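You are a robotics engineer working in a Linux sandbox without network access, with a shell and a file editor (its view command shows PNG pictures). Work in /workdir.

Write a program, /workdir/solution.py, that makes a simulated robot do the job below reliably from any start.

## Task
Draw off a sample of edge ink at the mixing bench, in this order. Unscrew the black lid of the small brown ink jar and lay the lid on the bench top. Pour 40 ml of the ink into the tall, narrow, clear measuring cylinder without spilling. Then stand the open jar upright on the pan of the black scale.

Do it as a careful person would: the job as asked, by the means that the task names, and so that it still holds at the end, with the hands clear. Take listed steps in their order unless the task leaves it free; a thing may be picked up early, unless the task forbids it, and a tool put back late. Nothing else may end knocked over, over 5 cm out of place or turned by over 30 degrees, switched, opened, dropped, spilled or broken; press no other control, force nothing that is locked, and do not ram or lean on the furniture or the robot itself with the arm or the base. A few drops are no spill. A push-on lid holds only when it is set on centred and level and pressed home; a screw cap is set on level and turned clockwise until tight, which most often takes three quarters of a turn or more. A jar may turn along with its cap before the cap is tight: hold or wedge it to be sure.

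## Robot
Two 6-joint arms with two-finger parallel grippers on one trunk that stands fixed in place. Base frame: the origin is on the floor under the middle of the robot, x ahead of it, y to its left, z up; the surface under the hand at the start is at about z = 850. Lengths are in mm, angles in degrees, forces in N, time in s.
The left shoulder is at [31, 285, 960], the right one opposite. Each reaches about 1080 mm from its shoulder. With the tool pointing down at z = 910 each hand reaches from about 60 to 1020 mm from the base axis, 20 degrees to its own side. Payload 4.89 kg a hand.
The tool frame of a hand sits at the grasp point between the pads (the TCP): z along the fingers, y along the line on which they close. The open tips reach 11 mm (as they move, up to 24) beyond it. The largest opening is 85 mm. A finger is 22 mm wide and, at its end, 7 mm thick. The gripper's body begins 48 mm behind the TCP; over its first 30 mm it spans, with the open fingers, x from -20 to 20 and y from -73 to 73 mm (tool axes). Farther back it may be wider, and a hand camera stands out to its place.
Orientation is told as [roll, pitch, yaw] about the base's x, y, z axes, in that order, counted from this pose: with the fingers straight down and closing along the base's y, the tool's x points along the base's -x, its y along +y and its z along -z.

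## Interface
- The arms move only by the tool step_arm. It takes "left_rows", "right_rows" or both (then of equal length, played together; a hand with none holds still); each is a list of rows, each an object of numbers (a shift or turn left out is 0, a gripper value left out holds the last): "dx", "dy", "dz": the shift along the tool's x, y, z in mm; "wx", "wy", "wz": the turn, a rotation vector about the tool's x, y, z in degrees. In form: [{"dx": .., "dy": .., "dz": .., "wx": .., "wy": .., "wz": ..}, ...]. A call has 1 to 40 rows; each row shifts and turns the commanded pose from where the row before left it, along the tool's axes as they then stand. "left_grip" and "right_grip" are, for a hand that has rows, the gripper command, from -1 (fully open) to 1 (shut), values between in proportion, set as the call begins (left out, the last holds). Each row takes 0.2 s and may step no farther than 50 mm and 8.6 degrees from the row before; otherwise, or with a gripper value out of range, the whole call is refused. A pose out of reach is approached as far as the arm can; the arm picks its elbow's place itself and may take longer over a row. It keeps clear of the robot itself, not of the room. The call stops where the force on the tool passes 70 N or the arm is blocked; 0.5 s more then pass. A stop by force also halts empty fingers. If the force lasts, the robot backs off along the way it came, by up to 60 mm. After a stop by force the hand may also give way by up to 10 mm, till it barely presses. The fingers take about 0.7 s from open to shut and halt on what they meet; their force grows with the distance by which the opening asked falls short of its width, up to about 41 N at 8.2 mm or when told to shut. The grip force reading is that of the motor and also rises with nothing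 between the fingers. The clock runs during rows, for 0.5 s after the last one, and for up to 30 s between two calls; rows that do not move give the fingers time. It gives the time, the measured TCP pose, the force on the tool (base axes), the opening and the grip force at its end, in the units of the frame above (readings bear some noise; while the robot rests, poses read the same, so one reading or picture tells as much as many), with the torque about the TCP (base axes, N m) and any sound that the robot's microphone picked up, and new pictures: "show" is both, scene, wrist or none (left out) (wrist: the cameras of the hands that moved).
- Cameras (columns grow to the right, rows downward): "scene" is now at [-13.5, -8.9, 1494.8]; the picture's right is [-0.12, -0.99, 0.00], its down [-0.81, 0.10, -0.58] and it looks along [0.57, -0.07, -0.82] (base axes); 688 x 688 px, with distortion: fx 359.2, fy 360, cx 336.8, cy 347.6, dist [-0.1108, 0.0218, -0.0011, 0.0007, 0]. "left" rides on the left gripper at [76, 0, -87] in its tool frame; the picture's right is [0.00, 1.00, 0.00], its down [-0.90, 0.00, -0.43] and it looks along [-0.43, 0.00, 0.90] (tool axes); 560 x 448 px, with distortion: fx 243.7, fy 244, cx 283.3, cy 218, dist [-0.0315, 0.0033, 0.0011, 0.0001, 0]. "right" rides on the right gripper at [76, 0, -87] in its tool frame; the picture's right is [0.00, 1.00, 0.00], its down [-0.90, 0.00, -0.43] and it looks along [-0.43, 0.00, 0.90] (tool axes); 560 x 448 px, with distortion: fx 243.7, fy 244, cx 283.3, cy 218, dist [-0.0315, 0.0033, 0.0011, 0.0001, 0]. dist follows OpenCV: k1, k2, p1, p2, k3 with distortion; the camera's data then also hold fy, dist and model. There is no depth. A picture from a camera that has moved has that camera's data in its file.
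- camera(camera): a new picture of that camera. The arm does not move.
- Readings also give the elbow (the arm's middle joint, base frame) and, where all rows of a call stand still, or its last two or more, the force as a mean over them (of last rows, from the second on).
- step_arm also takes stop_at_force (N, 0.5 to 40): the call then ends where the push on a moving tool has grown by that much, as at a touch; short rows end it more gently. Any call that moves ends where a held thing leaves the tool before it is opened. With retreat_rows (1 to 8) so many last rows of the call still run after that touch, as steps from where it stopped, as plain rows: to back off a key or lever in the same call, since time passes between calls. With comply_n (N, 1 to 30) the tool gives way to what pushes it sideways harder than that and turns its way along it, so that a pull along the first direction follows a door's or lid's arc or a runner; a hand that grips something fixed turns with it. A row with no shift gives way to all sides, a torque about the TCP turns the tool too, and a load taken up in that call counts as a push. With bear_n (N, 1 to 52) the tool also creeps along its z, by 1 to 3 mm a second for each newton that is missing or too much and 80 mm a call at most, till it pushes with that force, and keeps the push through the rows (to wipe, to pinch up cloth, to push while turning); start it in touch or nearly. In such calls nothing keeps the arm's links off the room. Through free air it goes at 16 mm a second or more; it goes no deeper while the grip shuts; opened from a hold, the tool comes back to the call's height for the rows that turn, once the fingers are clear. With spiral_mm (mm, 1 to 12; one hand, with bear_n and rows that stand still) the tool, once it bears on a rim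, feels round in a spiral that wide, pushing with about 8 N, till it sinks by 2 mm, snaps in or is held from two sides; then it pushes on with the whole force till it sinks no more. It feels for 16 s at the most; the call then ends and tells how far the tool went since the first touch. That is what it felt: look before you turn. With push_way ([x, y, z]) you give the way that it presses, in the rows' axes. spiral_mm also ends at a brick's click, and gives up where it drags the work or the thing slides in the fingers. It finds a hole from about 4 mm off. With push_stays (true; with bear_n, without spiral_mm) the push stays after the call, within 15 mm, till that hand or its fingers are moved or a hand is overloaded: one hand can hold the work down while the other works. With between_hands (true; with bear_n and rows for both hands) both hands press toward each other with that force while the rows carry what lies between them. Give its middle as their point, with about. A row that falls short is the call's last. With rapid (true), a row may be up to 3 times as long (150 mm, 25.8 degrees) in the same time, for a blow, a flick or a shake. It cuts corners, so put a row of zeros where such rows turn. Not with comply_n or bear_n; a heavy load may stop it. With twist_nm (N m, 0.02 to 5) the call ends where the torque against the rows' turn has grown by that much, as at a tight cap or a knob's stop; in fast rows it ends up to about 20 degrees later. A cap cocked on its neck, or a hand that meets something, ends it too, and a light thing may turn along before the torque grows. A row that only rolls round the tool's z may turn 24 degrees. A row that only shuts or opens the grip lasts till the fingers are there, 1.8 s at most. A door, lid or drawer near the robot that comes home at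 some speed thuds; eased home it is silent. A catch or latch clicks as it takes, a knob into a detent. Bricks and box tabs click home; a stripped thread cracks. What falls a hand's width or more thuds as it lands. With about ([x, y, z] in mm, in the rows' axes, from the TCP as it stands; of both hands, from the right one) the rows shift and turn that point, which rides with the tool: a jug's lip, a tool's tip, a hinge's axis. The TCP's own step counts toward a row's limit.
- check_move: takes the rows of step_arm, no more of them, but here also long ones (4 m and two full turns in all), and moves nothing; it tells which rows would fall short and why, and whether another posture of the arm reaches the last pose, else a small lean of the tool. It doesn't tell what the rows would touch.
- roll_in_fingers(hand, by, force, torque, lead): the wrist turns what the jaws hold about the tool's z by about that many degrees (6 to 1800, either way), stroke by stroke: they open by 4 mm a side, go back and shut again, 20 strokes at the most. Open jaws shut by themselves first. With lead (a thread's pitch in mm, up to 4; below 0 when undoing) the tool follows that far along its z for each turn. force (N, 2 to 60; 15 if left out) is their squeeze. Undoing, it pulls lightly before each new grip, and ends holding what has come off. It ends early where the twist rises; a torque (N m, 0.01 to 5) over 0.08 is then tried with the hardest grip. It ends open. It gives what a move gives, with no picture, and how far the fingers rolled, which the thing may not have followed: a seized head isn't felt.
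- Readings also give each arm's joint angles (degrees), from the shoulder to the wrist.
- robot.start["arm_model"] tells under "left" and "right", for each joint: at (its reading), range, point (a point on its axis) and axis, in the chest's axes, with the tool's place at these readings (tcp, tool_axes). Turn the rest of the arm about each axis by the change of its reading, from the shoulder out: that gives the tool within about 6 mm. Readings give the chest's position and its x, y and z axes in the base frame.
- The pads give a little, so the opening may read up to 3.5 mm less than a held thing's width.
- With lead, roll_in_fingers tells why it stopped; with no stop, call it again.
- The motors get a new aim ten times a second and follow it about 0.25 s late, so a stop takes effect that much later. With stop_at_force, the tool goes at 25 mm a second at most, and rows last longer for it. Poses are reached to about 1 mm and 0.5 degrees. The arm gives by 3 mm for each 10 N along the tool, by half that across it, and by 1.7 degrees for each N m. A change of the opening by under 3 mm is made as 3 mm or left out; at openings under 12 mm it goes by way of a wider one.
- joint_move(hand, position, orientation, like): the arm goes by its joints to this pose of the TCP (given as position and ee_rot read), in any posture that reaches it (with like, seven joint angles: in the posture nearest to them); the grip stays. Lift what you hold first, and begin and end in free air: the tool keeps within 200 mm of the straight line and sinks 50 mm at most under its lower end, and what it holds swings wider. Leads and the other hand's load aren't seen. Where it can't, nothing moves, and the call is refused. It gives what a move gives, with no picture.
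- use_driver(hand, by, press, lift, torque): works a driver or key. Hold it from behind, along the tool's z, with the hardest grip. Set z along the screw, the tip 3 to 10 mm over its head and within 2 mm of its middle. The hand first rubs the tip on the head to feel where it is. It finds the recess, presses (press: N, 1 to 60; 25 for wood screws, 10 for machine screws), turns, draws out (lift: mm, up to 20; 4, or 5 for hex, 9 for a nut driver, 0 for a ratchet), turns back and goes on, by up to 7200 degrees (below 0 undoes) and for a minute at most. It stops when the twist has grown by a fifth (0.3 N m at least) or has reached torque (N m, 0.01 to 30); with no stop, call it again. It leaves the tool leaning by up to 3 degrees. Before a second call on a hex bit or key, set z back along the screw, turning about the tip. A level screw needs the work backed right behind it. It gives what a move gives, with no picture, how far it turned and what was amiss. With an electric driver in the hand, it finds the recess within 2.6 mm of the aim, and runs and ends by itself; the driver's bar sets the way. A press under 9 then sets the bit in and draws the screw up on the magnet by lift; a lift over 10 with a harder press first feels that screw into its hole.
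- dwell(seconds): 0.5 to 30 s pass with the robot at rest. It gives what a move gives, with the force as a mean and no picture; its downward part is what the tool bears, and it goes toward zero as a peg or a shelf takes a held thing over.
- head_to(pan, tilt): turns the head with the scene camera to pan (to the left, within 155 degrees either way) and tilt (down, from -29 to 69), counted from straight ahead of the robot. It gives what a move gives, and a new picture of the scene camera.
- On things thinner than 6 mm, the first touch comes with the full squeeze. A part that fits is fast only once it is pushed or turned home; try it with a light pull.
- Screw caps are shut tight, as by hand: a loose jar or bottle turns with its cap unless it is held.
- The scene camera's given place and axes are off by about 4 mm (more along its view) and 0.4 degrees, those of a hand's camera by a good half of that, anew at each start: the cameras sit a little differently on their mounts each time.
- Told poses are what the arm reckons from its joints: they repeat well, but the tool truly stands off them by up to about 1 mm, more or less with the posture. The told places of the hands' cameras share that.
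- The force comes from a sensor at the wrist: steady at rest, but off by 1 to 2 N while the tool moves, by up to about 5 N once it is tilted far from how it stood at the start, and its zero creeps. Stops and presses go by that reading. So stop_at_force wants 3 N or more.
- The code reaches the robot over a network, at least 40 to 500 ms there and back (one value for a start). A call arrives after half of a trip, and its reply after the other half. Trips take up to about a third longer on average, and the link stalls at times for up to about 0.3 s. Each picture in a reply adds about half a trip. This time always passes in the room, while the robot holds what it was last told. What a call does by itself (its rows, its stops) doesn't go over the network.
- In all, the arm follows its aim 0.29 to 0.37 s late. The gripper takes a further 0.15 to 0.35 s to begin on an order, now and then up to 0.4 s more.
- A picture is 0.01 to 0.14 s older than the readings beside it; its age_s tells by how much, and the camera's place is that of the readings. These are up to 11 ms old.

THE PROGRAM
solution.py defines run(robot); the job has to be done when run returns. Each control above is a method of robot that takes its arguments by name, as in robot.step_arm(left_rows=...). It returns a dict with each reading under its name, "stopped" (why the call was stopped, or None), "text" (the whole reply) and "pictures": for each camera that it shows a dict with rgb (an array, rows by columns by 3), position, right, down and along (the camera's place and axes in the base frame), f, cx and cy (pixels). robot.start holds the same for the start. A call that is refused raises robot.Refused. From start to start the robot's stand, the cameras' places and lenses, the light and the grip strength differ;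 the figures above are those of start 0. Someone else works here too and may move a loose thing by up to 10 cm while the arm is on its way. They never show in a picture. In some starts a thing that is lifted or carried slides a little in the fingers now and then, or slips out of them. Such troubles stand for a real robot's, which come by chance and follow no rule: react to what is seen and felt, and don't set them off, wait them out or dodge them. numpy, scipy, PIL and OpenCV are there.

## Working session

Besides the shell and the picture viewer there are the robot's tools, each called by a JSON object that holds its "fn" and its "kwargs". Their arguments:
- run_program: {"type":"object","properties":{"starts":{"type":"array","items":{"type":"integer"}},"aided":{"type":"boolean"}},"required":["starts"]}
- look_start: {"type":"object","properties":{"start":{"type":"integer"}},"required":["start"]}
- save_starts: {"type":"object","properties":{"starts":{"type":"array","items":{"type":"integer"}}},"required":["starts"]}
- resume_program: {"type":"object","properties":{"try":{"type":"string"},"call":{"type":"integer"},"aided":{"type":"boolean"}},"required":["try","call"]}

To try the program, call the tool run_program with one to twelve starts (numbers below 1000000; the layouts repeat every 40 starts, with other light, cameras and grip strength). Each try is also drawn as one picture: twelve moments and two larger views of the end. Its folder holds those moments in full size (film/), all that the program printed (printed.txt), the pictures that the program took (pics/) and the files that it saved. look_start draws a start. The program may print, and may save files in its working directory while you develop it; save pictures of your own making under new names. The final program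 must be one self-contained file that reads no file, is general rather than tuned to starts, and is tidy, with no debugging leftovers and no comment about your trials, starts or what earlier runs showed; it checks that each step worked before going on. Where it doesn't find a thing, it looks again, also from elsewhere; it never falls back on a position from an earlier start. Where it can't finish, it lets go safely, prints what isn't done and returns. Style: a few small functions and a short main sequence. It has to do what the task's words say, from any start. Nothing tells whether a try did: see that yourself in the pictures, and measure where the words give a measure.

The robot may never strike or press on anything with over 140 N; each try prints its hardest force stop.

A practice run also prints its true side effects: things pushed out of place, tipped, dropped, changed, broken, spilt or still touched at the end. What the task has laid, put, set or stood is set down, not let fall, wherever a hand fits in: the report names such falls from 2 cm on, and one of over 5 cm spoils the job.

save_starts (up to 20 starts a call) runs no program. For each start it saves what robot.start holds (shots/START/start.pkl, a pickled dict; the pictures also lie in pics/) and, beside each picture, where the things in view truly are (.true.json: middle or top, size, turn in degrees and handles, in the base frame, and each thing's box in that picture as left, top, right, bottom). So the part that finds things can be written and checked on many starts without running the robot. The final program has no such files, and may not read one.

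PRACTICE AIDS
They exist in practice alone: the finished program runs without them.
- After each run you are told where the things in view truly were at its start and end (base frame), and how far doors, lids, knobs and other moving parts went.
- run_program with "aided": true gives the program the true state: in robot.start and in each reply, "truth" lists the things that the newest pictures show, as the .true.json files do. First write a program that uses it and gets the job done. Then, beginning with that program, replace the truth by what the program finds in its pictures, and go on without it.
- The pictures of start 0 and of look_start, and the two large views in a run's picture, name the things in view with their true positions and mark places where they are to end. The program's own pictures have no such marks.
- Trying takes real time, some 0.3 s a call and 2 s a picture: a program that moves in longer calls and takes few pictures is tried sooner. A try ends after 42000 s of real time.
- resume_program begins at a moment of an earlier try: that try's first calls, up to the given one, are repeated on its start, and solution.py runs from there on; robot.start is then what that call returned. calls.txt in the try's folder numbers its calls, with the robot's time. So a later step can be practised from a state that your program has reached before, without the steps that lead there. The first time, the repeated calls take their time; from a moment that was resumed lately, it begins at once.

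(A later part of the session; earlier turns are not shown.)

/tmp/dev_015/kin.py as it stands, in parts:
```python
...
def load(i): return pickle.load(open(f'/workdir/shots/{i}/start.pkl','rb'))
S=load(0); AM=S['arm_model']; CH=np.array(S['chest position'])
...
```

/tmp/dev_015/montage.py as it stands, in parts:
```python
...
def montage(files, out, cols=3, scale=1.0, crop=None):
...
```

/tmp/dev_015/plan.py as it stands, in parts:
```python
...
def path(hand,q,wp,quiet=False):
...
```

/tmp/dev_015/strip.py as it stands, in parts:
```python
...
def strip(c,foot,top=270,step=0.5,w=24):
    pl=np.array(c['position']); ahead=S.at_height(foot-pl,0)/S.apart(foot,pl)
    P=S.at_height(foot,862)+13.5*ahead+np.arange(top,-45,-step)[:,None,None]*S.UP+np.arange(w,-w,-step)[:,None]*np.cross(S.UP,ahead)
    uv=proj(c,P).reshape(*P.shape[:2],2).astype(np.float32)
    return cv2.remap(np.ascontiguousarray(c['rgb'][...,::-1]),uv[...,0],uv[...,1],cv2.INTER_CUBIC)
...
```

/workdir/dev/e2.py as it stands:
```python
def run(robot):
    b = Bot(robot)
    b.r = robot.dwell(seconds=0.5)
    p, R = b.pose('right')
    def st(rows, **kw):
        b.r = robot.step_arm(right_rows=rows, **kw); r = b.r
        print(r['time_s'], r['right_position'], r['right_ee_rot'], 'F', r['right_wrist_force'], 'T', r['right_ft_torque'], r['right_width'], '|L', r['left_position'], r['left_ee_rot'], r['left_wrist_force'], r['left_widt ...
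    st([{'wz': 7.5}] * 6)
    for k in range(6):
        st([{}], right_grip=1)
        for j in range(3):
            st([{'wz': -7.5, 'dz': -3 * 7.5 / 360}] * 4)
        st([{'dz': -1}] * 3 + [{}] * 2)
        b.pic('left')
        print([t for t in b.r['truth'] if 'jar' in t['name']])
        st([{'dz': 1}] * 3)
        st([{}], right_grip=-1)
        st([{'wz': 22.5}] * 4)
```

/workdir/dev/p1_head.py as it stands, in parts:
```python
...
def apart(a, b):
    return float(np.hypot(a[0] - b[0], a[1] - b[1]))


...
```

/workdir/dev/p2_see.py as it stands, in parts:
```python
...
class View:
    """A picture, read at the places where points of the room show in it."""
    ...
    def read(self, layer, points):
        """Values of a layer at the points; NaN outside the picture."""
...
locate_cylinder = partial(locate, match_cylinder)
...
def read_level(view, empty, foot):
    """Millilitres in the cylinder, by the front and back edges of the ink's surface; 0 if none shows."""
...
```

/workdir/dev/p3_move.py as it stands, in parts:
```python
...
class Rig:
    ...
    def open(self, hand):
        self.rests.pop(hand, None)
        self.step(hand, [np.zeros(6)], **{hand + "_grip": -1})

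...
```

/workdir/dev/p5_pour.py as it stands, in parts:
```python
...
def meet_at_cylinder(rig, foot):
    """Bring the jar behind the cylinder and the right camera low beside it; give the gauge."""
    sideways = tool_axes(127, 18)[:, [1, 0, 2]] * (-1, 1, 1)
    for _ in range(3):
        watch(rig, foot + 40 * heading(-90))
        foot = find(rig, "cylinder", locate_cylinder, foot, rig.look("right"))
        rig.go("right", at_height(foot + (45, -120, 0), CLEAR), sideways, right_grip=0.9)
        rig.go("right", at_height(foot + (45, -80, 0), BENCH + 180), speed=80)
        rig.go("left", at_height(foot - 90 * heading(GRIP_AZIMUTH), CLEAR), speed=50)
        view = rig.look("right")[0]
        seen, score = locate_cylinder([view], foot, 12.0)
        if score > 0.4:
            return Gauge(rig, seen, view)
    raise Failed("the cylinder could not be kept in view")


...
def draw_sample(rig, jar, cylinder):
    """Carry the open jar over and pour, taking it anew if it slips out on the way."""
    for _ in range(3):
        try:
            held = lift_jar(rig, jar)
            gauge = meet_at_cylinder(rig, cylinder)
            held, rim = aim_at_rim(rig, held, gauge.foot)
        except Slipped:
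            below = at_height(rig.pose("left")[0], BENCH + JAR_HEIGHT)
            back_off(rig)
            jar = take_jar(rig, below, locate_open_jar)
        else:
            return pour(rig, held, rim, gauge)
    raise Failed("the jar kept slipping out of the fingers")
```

```bash
cd /workdir; cat runs/016_start25/printed.txt; awk '{printf "%s:%s:%s ", $1,$2,$3}' runs/016_start25/calls.txt; echo; echo; cat runs/016_start30/printed.txt; awk '{printf "%s:%s:%s ", $1,$2,$3}' runs/016_start30/calls.txt; echo; echo; awk '{printf "%s:%s:%s ", $1,$2,$3}' runs/016_start26/calls.txt; echo; cat runs/016_start25/pics/160_right.json; cat dev/rep.py; cat dev/strip.py
```

```text
Poured: 40.7 ml.
1:11.9:s 2:16.7:s 3:17.0:s 4:19.0:s 5:19.3:s 6:22.4:s 7:22.7:s 8:26.4:s 9:28.9:s 10:31.2:s 11:31.6:s 12:32.9:s 13:36.9:s 14:39.1:s 15:41.7:s 16:44.0:s 17:46.5:s 18:48.1:s 19:49.4:s 20:51.0:s 21:52.9:s 22:54.1:s 23:56.4:s 24:59.0:s 25:60.5:s 26:63.0:s 27:64.8:s 28:66.1:s 29:68.6:s 30:71.2:s 31:72.8:s 32:75.7:s 33:77.5:s 34:78.7:s 35:81.0:s 36:83.6:s 37:85.2:s 38:88.2:s 39:93.4:s 40:97.3:s 41:101.7:s 42:105.6:s 43:107.2:s 44:110.2:s 45:110.5:s 46:111.0:s 47:116.6:s 48:118.8:s 49:120.0:s 50:121.8:s 51:125.2:s 52:125.5:s 53:126.9:s 54:128.1:s 55:129.2:s 56:130.5:s 57:130.8:s 58:132.8:s 59:133.1:s 60:136.3:s 61:136.7:s 62:140.1:s 63:142.6:s 64:142.9:s 65:148.1:s 66:150.3:s 67:151.4:s 68:153.3:s 69:154.5:s 70:154.8:s 71:156.2:s 72:157.4:s 73:158.6:s 74:159.8:s 75:160.1:s 76:162.0:s 77:162.3:s 78:165.5:s 79:165.8:s 80:169.2:s 81:171.6:s 82:171.9:s 83:180.4:s 84:180.7:s 85:184.2:s 86:184.5:s 87:189.3:s 88:192.1:s 89:196.7:s 90:197.0:s 91:197.5:s 92:202.0:s 93:202.3:s 94:205.5:s 95:205.8:s 96:206.2:s 97:208.5:s 98:208.8:s 99:210.2:s 100:210.5:s 101:210.9:s 102:213.1:s 103:213.4:s 104:214.7:s 105:215.0:s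 106:216.4:s 107:216.7:s 108:218.1:s 109:218.4:s 110:219.7:s 111:220.1:s 112:221.4:s 113:221.7:s 114:223.1:s 115:223.4:s 116:224.8:s 117:225.1:s 118:226.4:s 119:226.8:s 120:228.2:s 121:228.6:s 122:229.9:s 123:230.2:s 124:231.6:s 125:231.8:s 126:233.2:s 127:233.5:s 128:235.2:s 129:235.5:s 130:236.8:s 131:237.1:s 132:239.9:s 133:242.3:s 134:243.5:s 135:245.6:s 136:249.7:s 137:250.0:s 138:255.5:s 139:258.9:s 140:259.2:s 141:261.4:s 142:262.6:s 143:266.7:s 144:268.4:s 145:269.6:s 146:272.2:s 147:274.4:s 148:274.7:s 

Poured: 38.5 ml.
1:12.4:s 2:17.1:s 3:17.2:s 4:19.1:s 5:19.3:s 6:22.1:s 7:22.3:s 8:25.7:s 9:28.0:s 10:30.3:s 11:30.5:s 12:31.7:s 13:35.6:s 14:37.6:s 15:40.1:s 16:42.4:s 17:44.8:s 18:46.3:s 19:48.6:s 20:50.3:s 21:51.3:s 22:53.7:s 23:56.2:s 24:57.6:s 25:59.8:s 26:61.4:s 27:62.5:s 28:64.9:s 29:67.3:s 30:68.8:s 31:70.1:s 32:71.8:s 33:73.5:s 34:74.6:s 35:76.7:s 36:79.2:s 37:80.7:s 38:83.4:s 39:88.4:s 40:92.3:s 41:96.5:s 42:100.4:s 43:101.8:s 44:104.7:s 45:105.0:s 46:105.3:s 47:109.7:s 48:111.8:s 49:113.3:s 50:115.0:s 51:118.4:s 52:118.6:s 53:119.8:s 54:120.9:s 55:122.0:s 56:123.0:s 57:123.3:s 58:125.1:s 59:125.3:s 60:128.1:s 61:128.3:s 62:131.9:s 63:134.3:s 64:134.5:s 65:142.8:s 66:143.0:s 67:146.1:s 68:146.3:s 69:150.9:s 70:153.6:s 71:157.4:s 72:157.6:s 73:157.9:s 74:162.5:s 75:162.7:s 76:165.4:s 77:165.6:s 78:165.9:s 79:168.1:s 80:168.3:s 81:169.5:s 82:169.7:s 83:170.0:s 84:172.1:s 85:172.3:s 86:173.5:s 87:173.7:s 88:174.9:s 89:175.1:s 90:176.3:s 91:176.5:s 92:177.7:s 93:177.9:s 94:179.1:s 95:179.3:s 96:180.6:s 97:180.8:s 98:182.0:s 99:182.2:s 100:183.4:s 101:183.6:s 102:184.8:s 103:185.0:s 104:186.2:s 105:186.4:s 106:187.6:s 107:187.8:s 108:189.4:s 109:189.6:s 110:190.8:s 111:191.0:s 112:193.5:s 113:195.8:s 114:196.9:s 115:198.8:s 116:202.9:s 117:203.1:s 118:208.6:s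 119:211.9:s 120:212.1:s 121:214.1:s 122:215.2:s 123:219.4:s 124:220.8:s 125:221.9:s 126:224.2:s 127:226.2:s 128:226.4:s 

1:12.2:s 2:17.2:s 3:17.6:s 4:19.8:s 5:20.2:s 6:23.5:s 7:24.0:s 8:27.8:s 9:30.3:s 10:32.8:s 11:33.2:s 12:34.8:s 13:38.9:s 14:41.2:s 15:43.9:s 16:46.4:s 17:49.4:s 18:51.0:s 19:52.7:s 20:54.4:s 21:56.4:s 22:57.7:s 23:60.2:s 24:62.9:s 25:64.7:s 26:67.3:s 27:69.4:s 28:70.8:s 29:73.1:s 30:75.8:s 31:77.5:s 32:80.1:s 33:82.0:s 34:83.3:s 35:85.9:s 36:88.6:s 37:90.3:s 38:93.2:s 39:98.5:s 40:102.7:s 41:107.2:s 42:111.0:s 43:112.7:s 44:115.8:s 45:116.3:s 46:116.9:s 47:125.5:s 48:126.0:s 49:129.7:s 50:130.2:s 51:135.1:s 52:138.0:s 53:142.3:s 54:142.7:s 55:143.4:s 56:148.0:s 57:148.6:s 58:151.7:s 59:152.1:s 60:152.8:s 61:155.2:s 62:155.8:s 63:157.2:s 64:157.7:s 65:158.3:s 66:161.7:s 67:162.2:s 68:163.9:s 69:164.4:s 70:165.0:s 71:167.4:s 72:167.8:s 73:169.3:s 74:169.7:s 75:171.2:s 76:171.7:s 77:173.2:s 78:173.7:s 79:175.3:s 80:175.8:s 81:177.4:s 82:177.8:s 83:179.4:s 84:179.9:s 85:181.4:s 86:181.8:s 87:183.3:s 88:183.8:s 89:185.4:s 90:185.8:s 91:187.9:s 92:188.4:s 93:189.9:s 94:190.3:s 95:192.8:s 96:193.3:s 97:195.5:s 98:196.0:s 99:197.5:s 100:197.9:s 101:201.2:s 102:203.7:s 103:206.0:s 104:208.2:s 105:212.4:s 106:212.9:s 107:218.6:s 108:222.0:s 109:222.5:s 110:225.0:s 111:226.2:s 112:230.2:s 113:231.9:s 114:233.2:s 115:236.0:s 116:238.4:s 117:238.9:s 
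{"position": [363.2, -209.8, 1057.2], "right": [-0.1861, 0.2481, 0.9507], "down": [0.9667, 0.2189, 0.1323], "along": [-0.1752, 0.9437, -0.2806], "f": 243.7, "cx": 283.3, "cy": 218.0, "fy": 244.0, "dist": [-0.0315, 0.0033, 0.0011, 0.0001, 0], "model": "radial", "age_s": 0.024}import sys; sys.path.insert(0,'/workdir/dev')
from strip import *
import os
def foot_of(run):
    L=[l for l in open(f'/workdir/runs/{run}/log.txt') if 'locate cylinder' in l]
    p=np.array(re.findall(r'-?\d+\.\d*',L[-1])[:3],float)
    return min((np.array([380+a,-20+b,856.]) for a,b in off),key=lambda q:S.apart(p,q))
if __name__=='__main__':
  ims=[];ms=[]
  for run in sys.argv[1:]:
    out=[];t0=None
    for l in open(f'/workdir/runs/{run}/log.txt'):
        w=l.split()
        if w[0]=='TILT': a,t=w[1],float(w[2])
        if w[0]=='LEVEL':
            if float(w[1])>0: t0=t0 or t; out.append(f'{a}:{float(w[1]):.1f}')
        if w[0]=='TOPUP': out.append('TOPUP')
        if 'left the tool' in l: out.append('SLIP')
    ps=pics(run); f=foot_of(run); e=S.View(ps[0][1]); ff=S.locate_cylinder([e],f,12.)[0]
    print(run,' '.join(out),'| final',S.read_level(S.View(ps[-1][1]),e,ff),'dur',round(t-t0))
    im=strip(ps[-1][1],f,top=270,step=.5,w=45); ims.append(im)
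    r,c=pics(run,'left')[-1]; p=np.array(r['left_position'])
    P=np.array([p[0]+50,p[1]-150,868.])+[12,104,0]+np.arange(45,-45,-.5)[None,:,None]*[1,0,0]+np.arange(-30,30,.5)[:,None,None]*[0,1,0]
    uv=proj(c,P).reshape(*P.shape[:2],2).astype(np.float32)
    m=cv2.remap(np.ascontiguousarray(c['rgb'][...,::-1]),uv[...,0],uv[...,1],cv2.INTER_CUBIC); cv2.putText(m,run.replace('_start',':'),(2,14),0,.5,(0,0,255),1)
    ims[-1]=np.vstack([im,m])
  montage(ims,'/workdir/dev/m.png',len(ims),min(1,7.5/len(ims)))
import sys,glob,pickle,re; sys.path.insert(0,'/workdir/dev'); sys.path.insert(0,'/workdir'); sys.dont_write_bytecode=True
import solution as S, numpy as np, cv2
from kin import proj
from montage import montage
off=[(0,0),(-50,50),(-50,0)]
def pics(run,cam='right'):
    out=[]
    for f in sorted(glob.glob(f'/workdir/runs/{run}/c*_{cam}.pkl')):
        r,c=pickle.load(open(f,'rb')); c=c['pictures'][cam]
        if cam!='right' or c['position'][2]<1100: out.append((r,c))
    return out
def true(run):
    i=int(run.split('start')[1]); return np.array([380+off[i%40%3][0],-20+off[i%40%3][1],856.])
def strip(c,foot,top=270,step=0.5,w=24):
    pl=np.array(c['position']); ahead=S.at_height(foot-pl,0)/S.apart(foot,pl)
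    P=S.at_height(foot,862)+13.5*ahead+np.arange(top,-45,-step)[:,None,None]*S.UP+np.arange(w,-w,-step)[:,None]*np.cross(S.UP,ahead)
    uv=proj(c,P).reshape(*P.shape[:2],2).astype(np.float32)
    return cv2.remap(np.ascontiguousarray(c['rgb'][...,::-1]),uv[...,0],uv[...,1],cv2.INTER_CUBIC)
if __name__=='__main__':
    run=sys.argv[1]; a=int(sys.argv[2]); ps=pics(run)[a:]
    montage([strip(c,true(run)) for r,c in ps],'/workdir/dev/m.png',len(ps),1)
```

View /workdir/runs/016_start25/film.png

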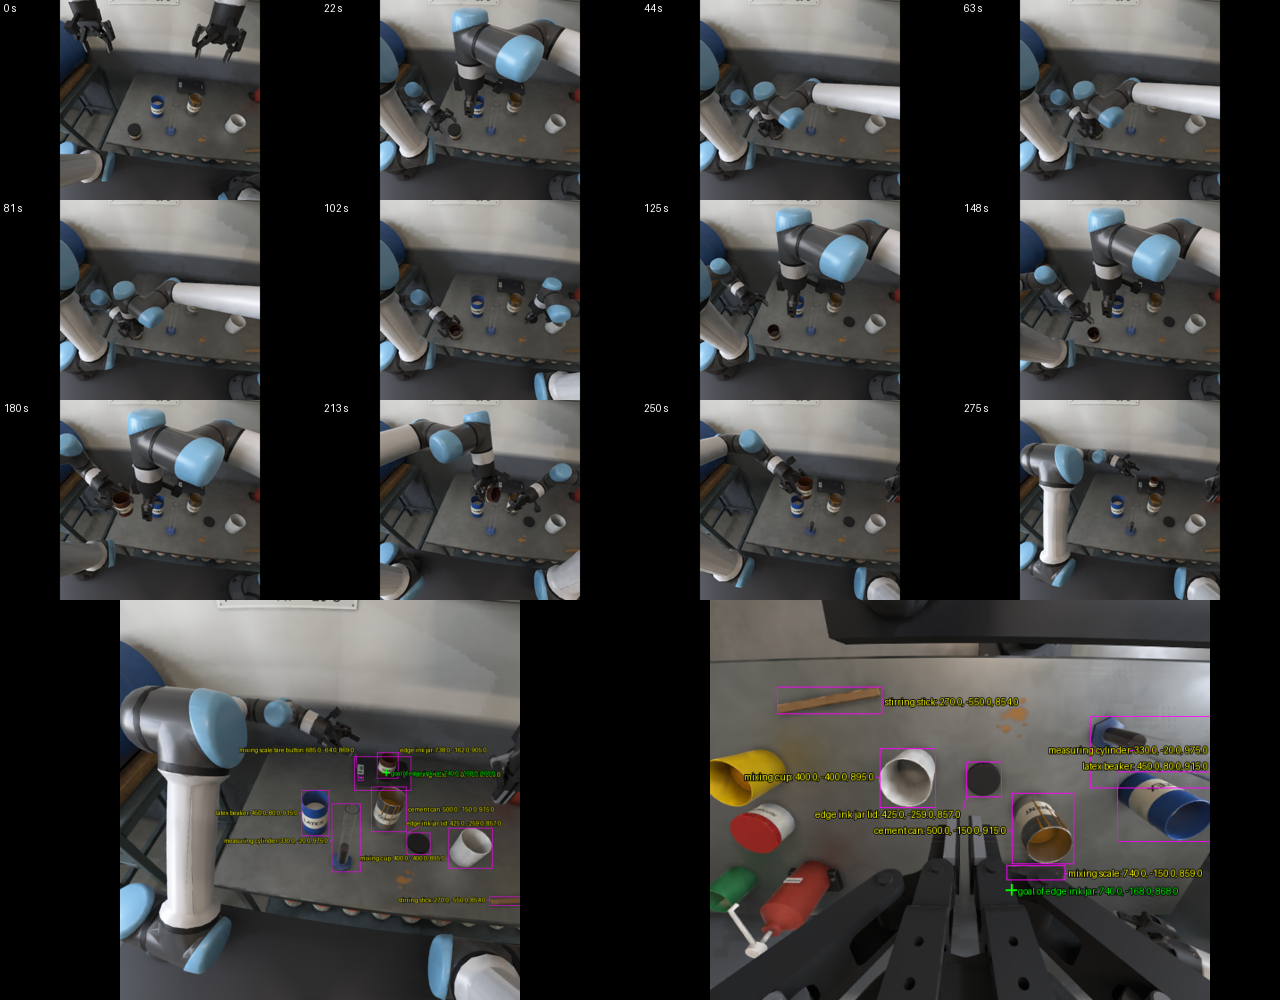

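```bash
cd /workdir; grep -l "left the tool" runs/*/log.txt; for f in $(grep -l "left the tool" runs/*/log.txt); do echo $f; grep -B3 -A2 "left the tool" $f | cut -c1-260; done
```

```text
runs/013_start11/log.txt
runs/013_start11/log.txt
# 44 99.4 s r [419.9, -263.1, 1154.5] [0.0, -0.1, 39.8] F [0.0, 0.0, 0.0] w 85.1  
  locate laid lid [ 425.7 -263.   864. ] 0.88
  held [ 36.6   2.1 -17.3  16.8] 0.9
# 47 105.4 s l [269.4, 173.7, 1064.7] [0.1, 74.1, 60.1] F [-4.8, -1.1, 0.5] w 12.3 stopped in row 21 (left hand): the held thing left the tool; the commanded pose  
# 48 107.5 s l [269.4, 173.7, 1064.6] [0.2, 74.1, 60.1] F [-5.0, -1.1, 0.6] w 84.7  
# 49 108.5 s l [269.4, 173.7, 1064.6] [0.2, 74.1, 60.1] F [-4.9, -1.0, 0.6] w 84.7  
```

```bash
cd /workdir; cat dev/montage.py; python - <<'E'
import sys; sys.path.insert(0,'dev'); sys.dont_write_bytecode=True
import cv2, json
from montage import montage
ims=[]
for n in ['062_left','070_right','080_right','084_left','091_right','102_right','105_left','108_left']:
    im=cv2.imread(f'runs/016_start25/pics/{n}.png'); j=json.load(open(f'runs/016_start25/pics/{n}.json')); print(n,j['position'])
    cv2.putText(im,n,(5,20),0,.7,(0,0,255),2); ims.append(im)
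montage(ims,'dev/m.png',4,0.75)
E
ls runs/016_start25/film runs/016_start30/pics | tr '\n' ' '
```

```text
import sys, cv2, numpy as np
def montage(files, out, cols=3, scale=1.0, crop=None):
    ims=[]
    for f in files:
        im=cv2.imread(f) if isinstance(f,str) else f
        if crop: im=im[crop[1]:crop[3],crop[0]:crop[2]]
        ims.append(cv2.resize(im,None,fx=scale,fy=scale,interpolation=cv2.INTER_CUBIC if scale>1 else cv2.INTER_AREA))
    h=max(i.shape[0] for i in ims); w=max(i.shape[1] for i in ims)
    rows=(len(ims)+cols-1)//cols
    M=np.zeros((rows*h,cols*w,3),np.uint8)
    for k,i in enumerate(ims):
        M[k//cols*h:k//cols*h+i.shape[0],k%cols*w:k%cols*w+i.shape[1]]=i
    cv2.imwrite(out,M)
062_left [300.1, 225.2, 981.5]
070_right [268.5, -12.2, 1241.8]
080_right [265.6, 2.2, 1242.0]
084_left [299.2, 239.9, 980.3]
091_right [266.8, 1.3, 1242.1]
102_right [251.7, -0.7, 1242.0]
105_left [283.1, 235.4, 980.7]
108_left [282.7, 234.9, 1251.4]
runs/016_start25/film: 00_0s.png 01_22s.png 02_44s.png 03_63s.png 04_81s.png 05_102s.png 06_125s.png 07_148s.png 08_180s.png 09_213s.png 10_250s.png 11_275s.png  runs/016_start30/pics: 000_left.json 000_left.png 000_right.json 000_right.png 000_scene.json 000_scene.png 004_right.json 004_right.png 007_right.json 007_right.png 009_right.json 009_right.png 014_right.json 014_right.png 060_right.json 060_right.png 061_left.json 061_left.png 069_right.json 069_right.png 074_right.json 074_right.png 077_right.json 077_right.png 079_right.json 079_right.png 083_left.json 083_left.png 086_left.json 086_left.png 088_right.json 088_right.png 093_right.json 093_right.png 094_left.json 094_left.png 097_left.json 097_left.png 099_right.json 099_right.png 100_left.json 100_left.png 102_right.json 102_right.png 104_right.json 104_right.png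 105_left.json 105_left.png 108_right.json 108_right.png 110_right.json 110_right.png 112_right.json 112_right.png 114_right.json 114_right.png 116_right.json 116_right.png 118_right.json 118_right.png 120_right.json 120_right.png 123_right.json 123_right.png 125_right.json 125_right.png 127_right.json 127_right.png 129_right.json 129_right.png 131_right.json 131_right.png 133_right.json 133_right.png 135_right.json 135_right.png 142_scene.json 142_scene.png 145_left.json 145_left.png 155_left.json 155_left.png 
```

View /workdir/dev/m.png

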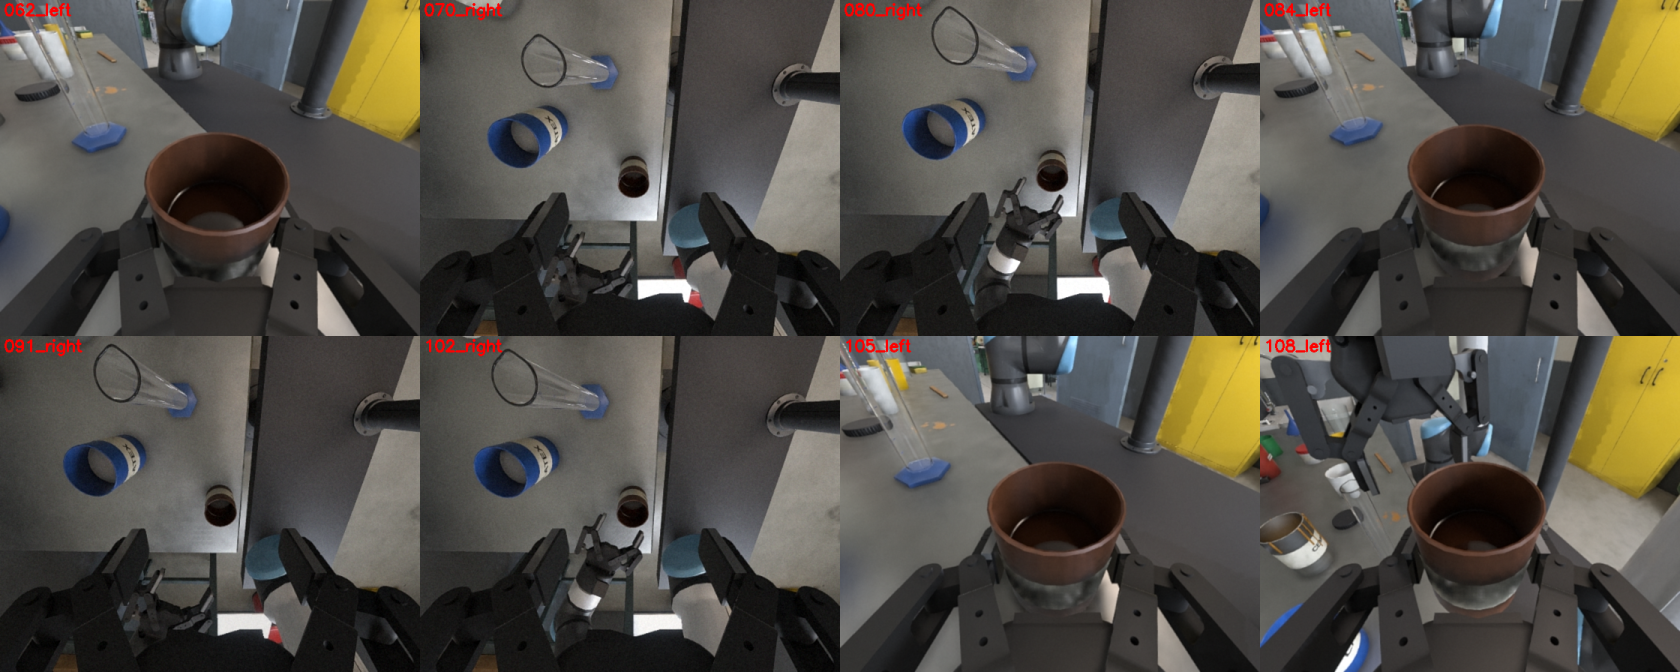

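```bash
cd /workdir; ls . dev; cat dev/build.sh; cat dev/x1.py
```

```text
.:
dev
log.txt
pics
runs
shots
solution.py
start0

dev:
build.sh
e1.py
e2.py
e3.py
e4.py
e5.py
kin.py
lib.py
lint.py
m.png
m2.png
mass.py
montage.py
p1_head.py
p2_see.py
p3_move.py
p4_steps.py
p5_pour.py
p6_main.py
plan.py
rep.py
solution_016.py
strip.py
t1.py
t10.py
t11.py
t12.py
t13.py
t14.py
t15.py
t2.py
t3.py
t4.py
t5.py
t6.py
t7.py
t8.py
t9.py
x1.py
x2.py
x3.py
#!/bin/bash
cd /workdir; cat dev/p1_head.py dev/p2_see.py dev/p3_move.py dev/p4_steps.py dev/p5_pour.py dev/p6_main.py "$@" > solution.py; python3 -m py_compile solution.py && wc -l solution.py; rm -rf __pycache__; python3 dev/lint.py; date

import pickle
np.set_printoptions(precision=1, suppress=True, linewidth=170)
def log(*a):
    with open('log.txt', 'a') as f: print(*a, file=f)
class Spy:
    def __init__(s, robot): s.r = robot; s.start = robot.start; s.Refused = robot.Refused; s.n = 0
    def __getattr__(s, k):
        def call(**a):
            r = getattr(s.r, k)(**a); s.n += 1
            if k == 'camera': pickle.dump((s.last, r), open(f'c{s.n:03d}_{a["camera"]}.pkl', 'wb'))
            elif k in ('step_arm', 'dwell'):
                s.last = {q: v for q, v in r.items() if q != 'pictures'}
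                h = 'right' if 'right_rows' in a else 'left'
                snd = [l for l in r['text'].split('\n') if 'sound' in l]
                log('#', s.n, r['time_s'], k[0], h[0], r[h + '_position'], r[h + '_ee_rot'], 'F', r[h + '_wrist_force'], 'w', r[h + '_width'], (r['stopped'] or '')[:80], snd or '')
            return r
        return call
    last = None
_find = find
def find(rig, name, locator, near, views, *more, **k):
    def loc(*a):
        p, s = locator(*a); log('  locate', name, p, round(s, 2)); return p, s
    return _find(rig, name, loc, near, views, *more, **k)
_locate_mouth = locate_mouth
def locate_mouth(*a):
    r = _locate_mouth(*a); log('  held', r[0], round(r[1], 2)); return r
_read_level = read_level
def read_level(*a):
    v = _read_level(*a); log('  LEVEL', v); return v
_locate_rim = locate_rim
def locate_rim(*a):
    r = _locate_rim(*a); log('  rim', r[0], round(r[1], 2)); return r
_tip = tip
def tip(rig, held, rim, tilt, *a, **k):
    _tip(rig, held, rim, tilt, *a, **k); log('  TILT', round(tilt, 1), rig.now['time_s'])
_run = run
def run(robot):
    spy = Spy(robot); _run(spy)
    for c in ('left', 'right', 'scene'): spy.camera(camera=c)
_stand = stand_on_scale
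def stand_on_scale(rig, held, pan):
    rig.look('right'); _stand(rig, held, pan)
```

```bash
cd /workdir
cat > dev/rep2.py <<'E'
import sys,glob,json,re; sys.path.insert(0,'/workdir/dev'); sys.path.insert(0,'/workdir'); sys.dont_write_bytecode=True
from strip import *
def load(f):
    c=json.load(open(f)); c['rgb']=cv2.imread(f[:-4]+'png')[...,::-1].copy(); return c
def allpics(run,cam): return [load(f) for f in sorted(glob.glob(f'/workdir/runs/{run}/pics/*_{cam}.json'))]
ims=[]
for run in sys.argv[1:]:
    ps=[c for c in allpics(run,'right') if c['position'][2]<1100]
    e=S.View(ps[0]); p=np.array(ps[0]['position'])
    f=min((np.array([380+a,-20+b,856.]) for a,b in off),key=lambda q:S.apart(p-[33,-190,0],q))
    ff=S.locate_cylinder([e],f,12.)[0]
    lv=[S.read_level(S.View(c),e,ff) for c in ps[1:]]
    lefts=[c for c in allpics(run,'left')[1:] if c['position'][2]<1000]
    print(run,'foot',f[:2],'lifts',len(lefts),'levels',[float(v) for v in lv[-5:]],open(f'/workdir/runs/{run}/printed.txt').read().strip())
    im=strip(ps[-1],ff,top=130,step=.25,w=34); cv2.putText(im,run.replace('_start',':'),(2,18),0,.7,(0,0,255),2)
    ims.append(im)
montage(ims,'/workdir/dev/m.png',6,0.9)
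E
python dev/rep2.py $(cd runs; ls -d 016_*)
```

```text
016_start25 foot [330. -20.] lifts 3 levels [39.75, 40.75, 42.5, 44.25, 44.5] Poured: 40.7 ml.
016_start26 foot [330. -20.] lifts 1 levels [40.25, 40.25, 43.25, 45.0, 43.5] Poured: 41.2 ml.
016_start27 foot [330. -20.] lifts 1 levels [39.5, 41.25, 43.0, 44.75, 44.5] Poured: 41.0 ml.
016_start28 foot [330. -20.] lifts 1 levels [39.75, 40.25, 42.5, 44.75, 44.75] Poured: 41.0 ml.
016_start29 foot [330. -20.] lifts 1 levels [38.0, 40.5, 42.5, 44.5, 44.25] Poured: 40.7 ml.
016_start30 foot [330. -20.] lifts 2 levels [36.5, 38.25, 41.5, 42.25, 42.25] Poured: 38.5 ml.
016_start31 foot [330. -20.] lifts 1 levels [39.25, 41.0, 42.25, 43.0, 40.0] Poured: 39.2 ml.
016_start32 foot [330. -20.] lifts 1 levels [34.0, 37.25, 40.5, 43.0, 43.25] Poured: 39.5 ml.
016_start33 foot [330. -20.] lifts 1 levels [37.75, 40.25, 42.0, 43.5, 43.75] Poured: 40.0 ml.
016_start34 foot [330. -20.] lifts 1 levels [39.5, 41.25, 43.0, 43.75, 44.0] Poured: 40.2 ml.
016_start35 foot [330. -20.] lifts 1 levels [38.5, 40.25, 42.0, 43.5, 40.5] Poured: 39.7 ml.
016_start36 foot [330. -20.] lifts 1 levels [39.0, 40.75, 42.25, 43.5, 43.5] Poured: 39.7 ml.
```

View /workdir/dev/m.png

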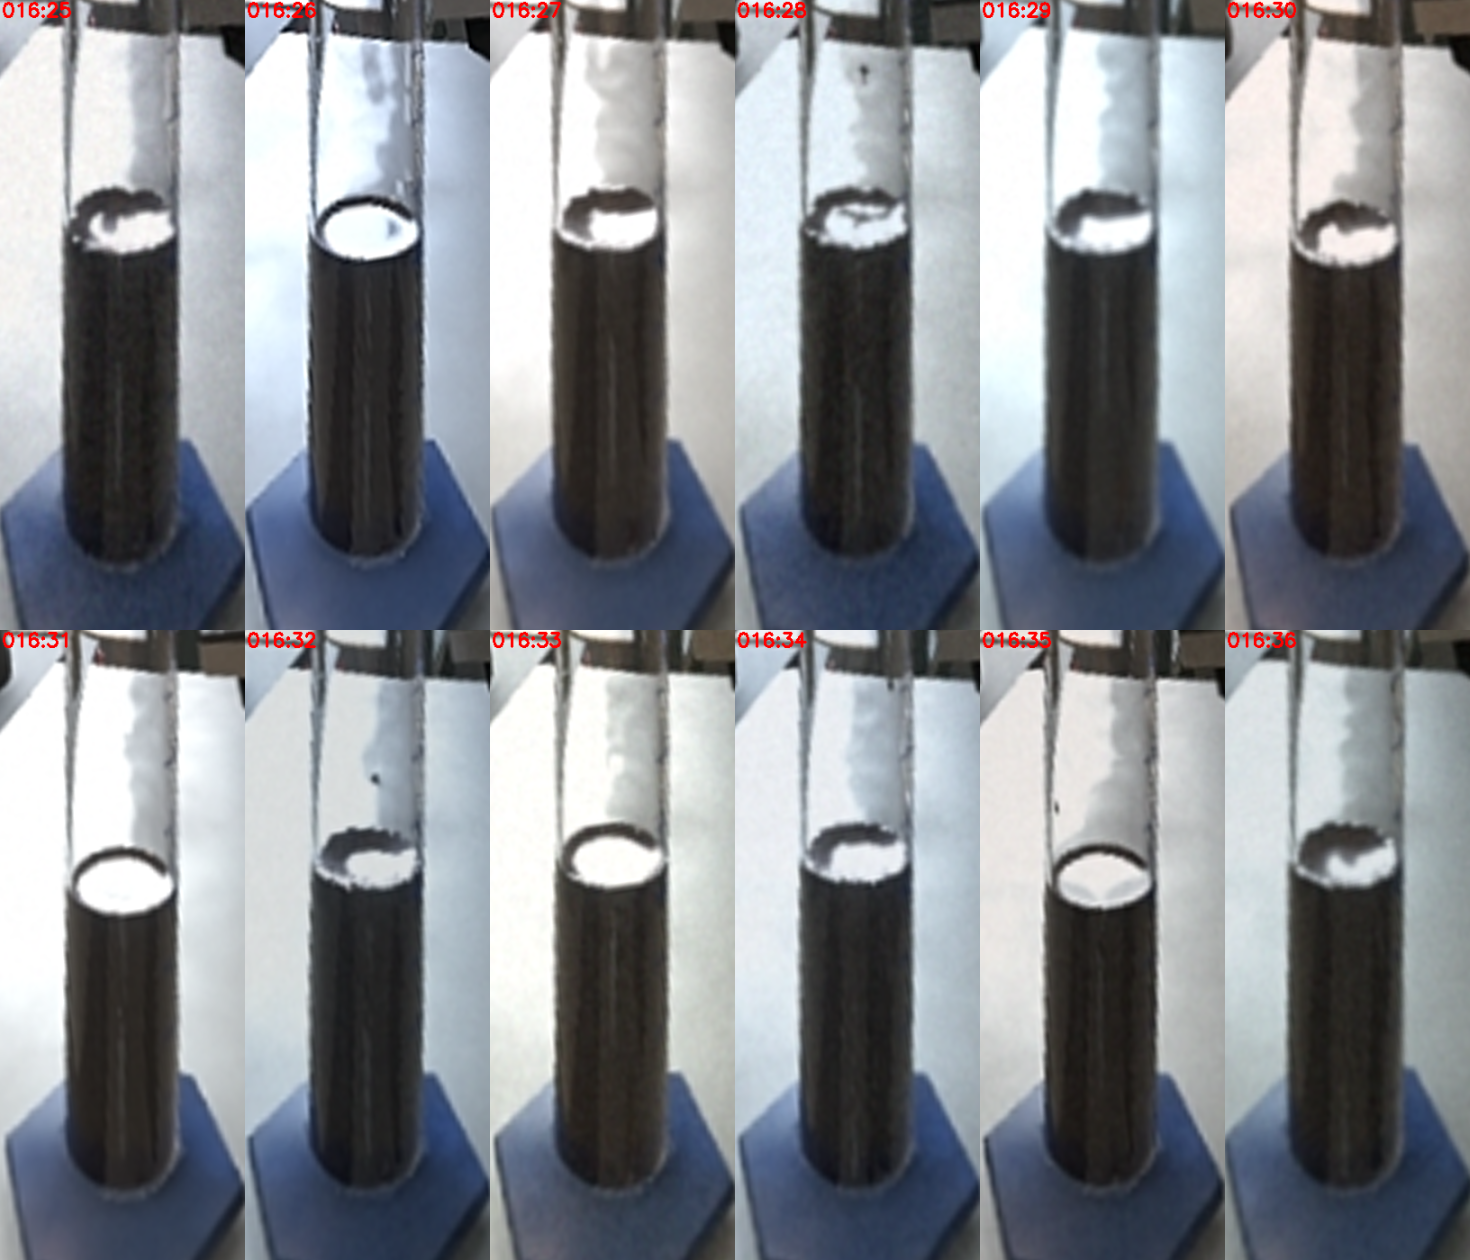

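```bash
cd /workdir; python - <<'E'
s=open('dev/p5_pour.py').read()
old='''taking it anew if it slips out on the way."""
    for _ in range(3):'''
assert s.count(old)==1
open('dev/p5_pour.py','w').write(s.replace(old,old.replace('range(3)','range(6)')))
E
bash dev/build.sh; diff solution.py dev/solution_016.py; cp solution.py dev/solution_017.py
```

```text
620 solution.py
unused: []
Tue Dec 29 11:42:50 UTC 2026
536c536
<     for _ in range(6):
---
>     for _ in range(3):
```

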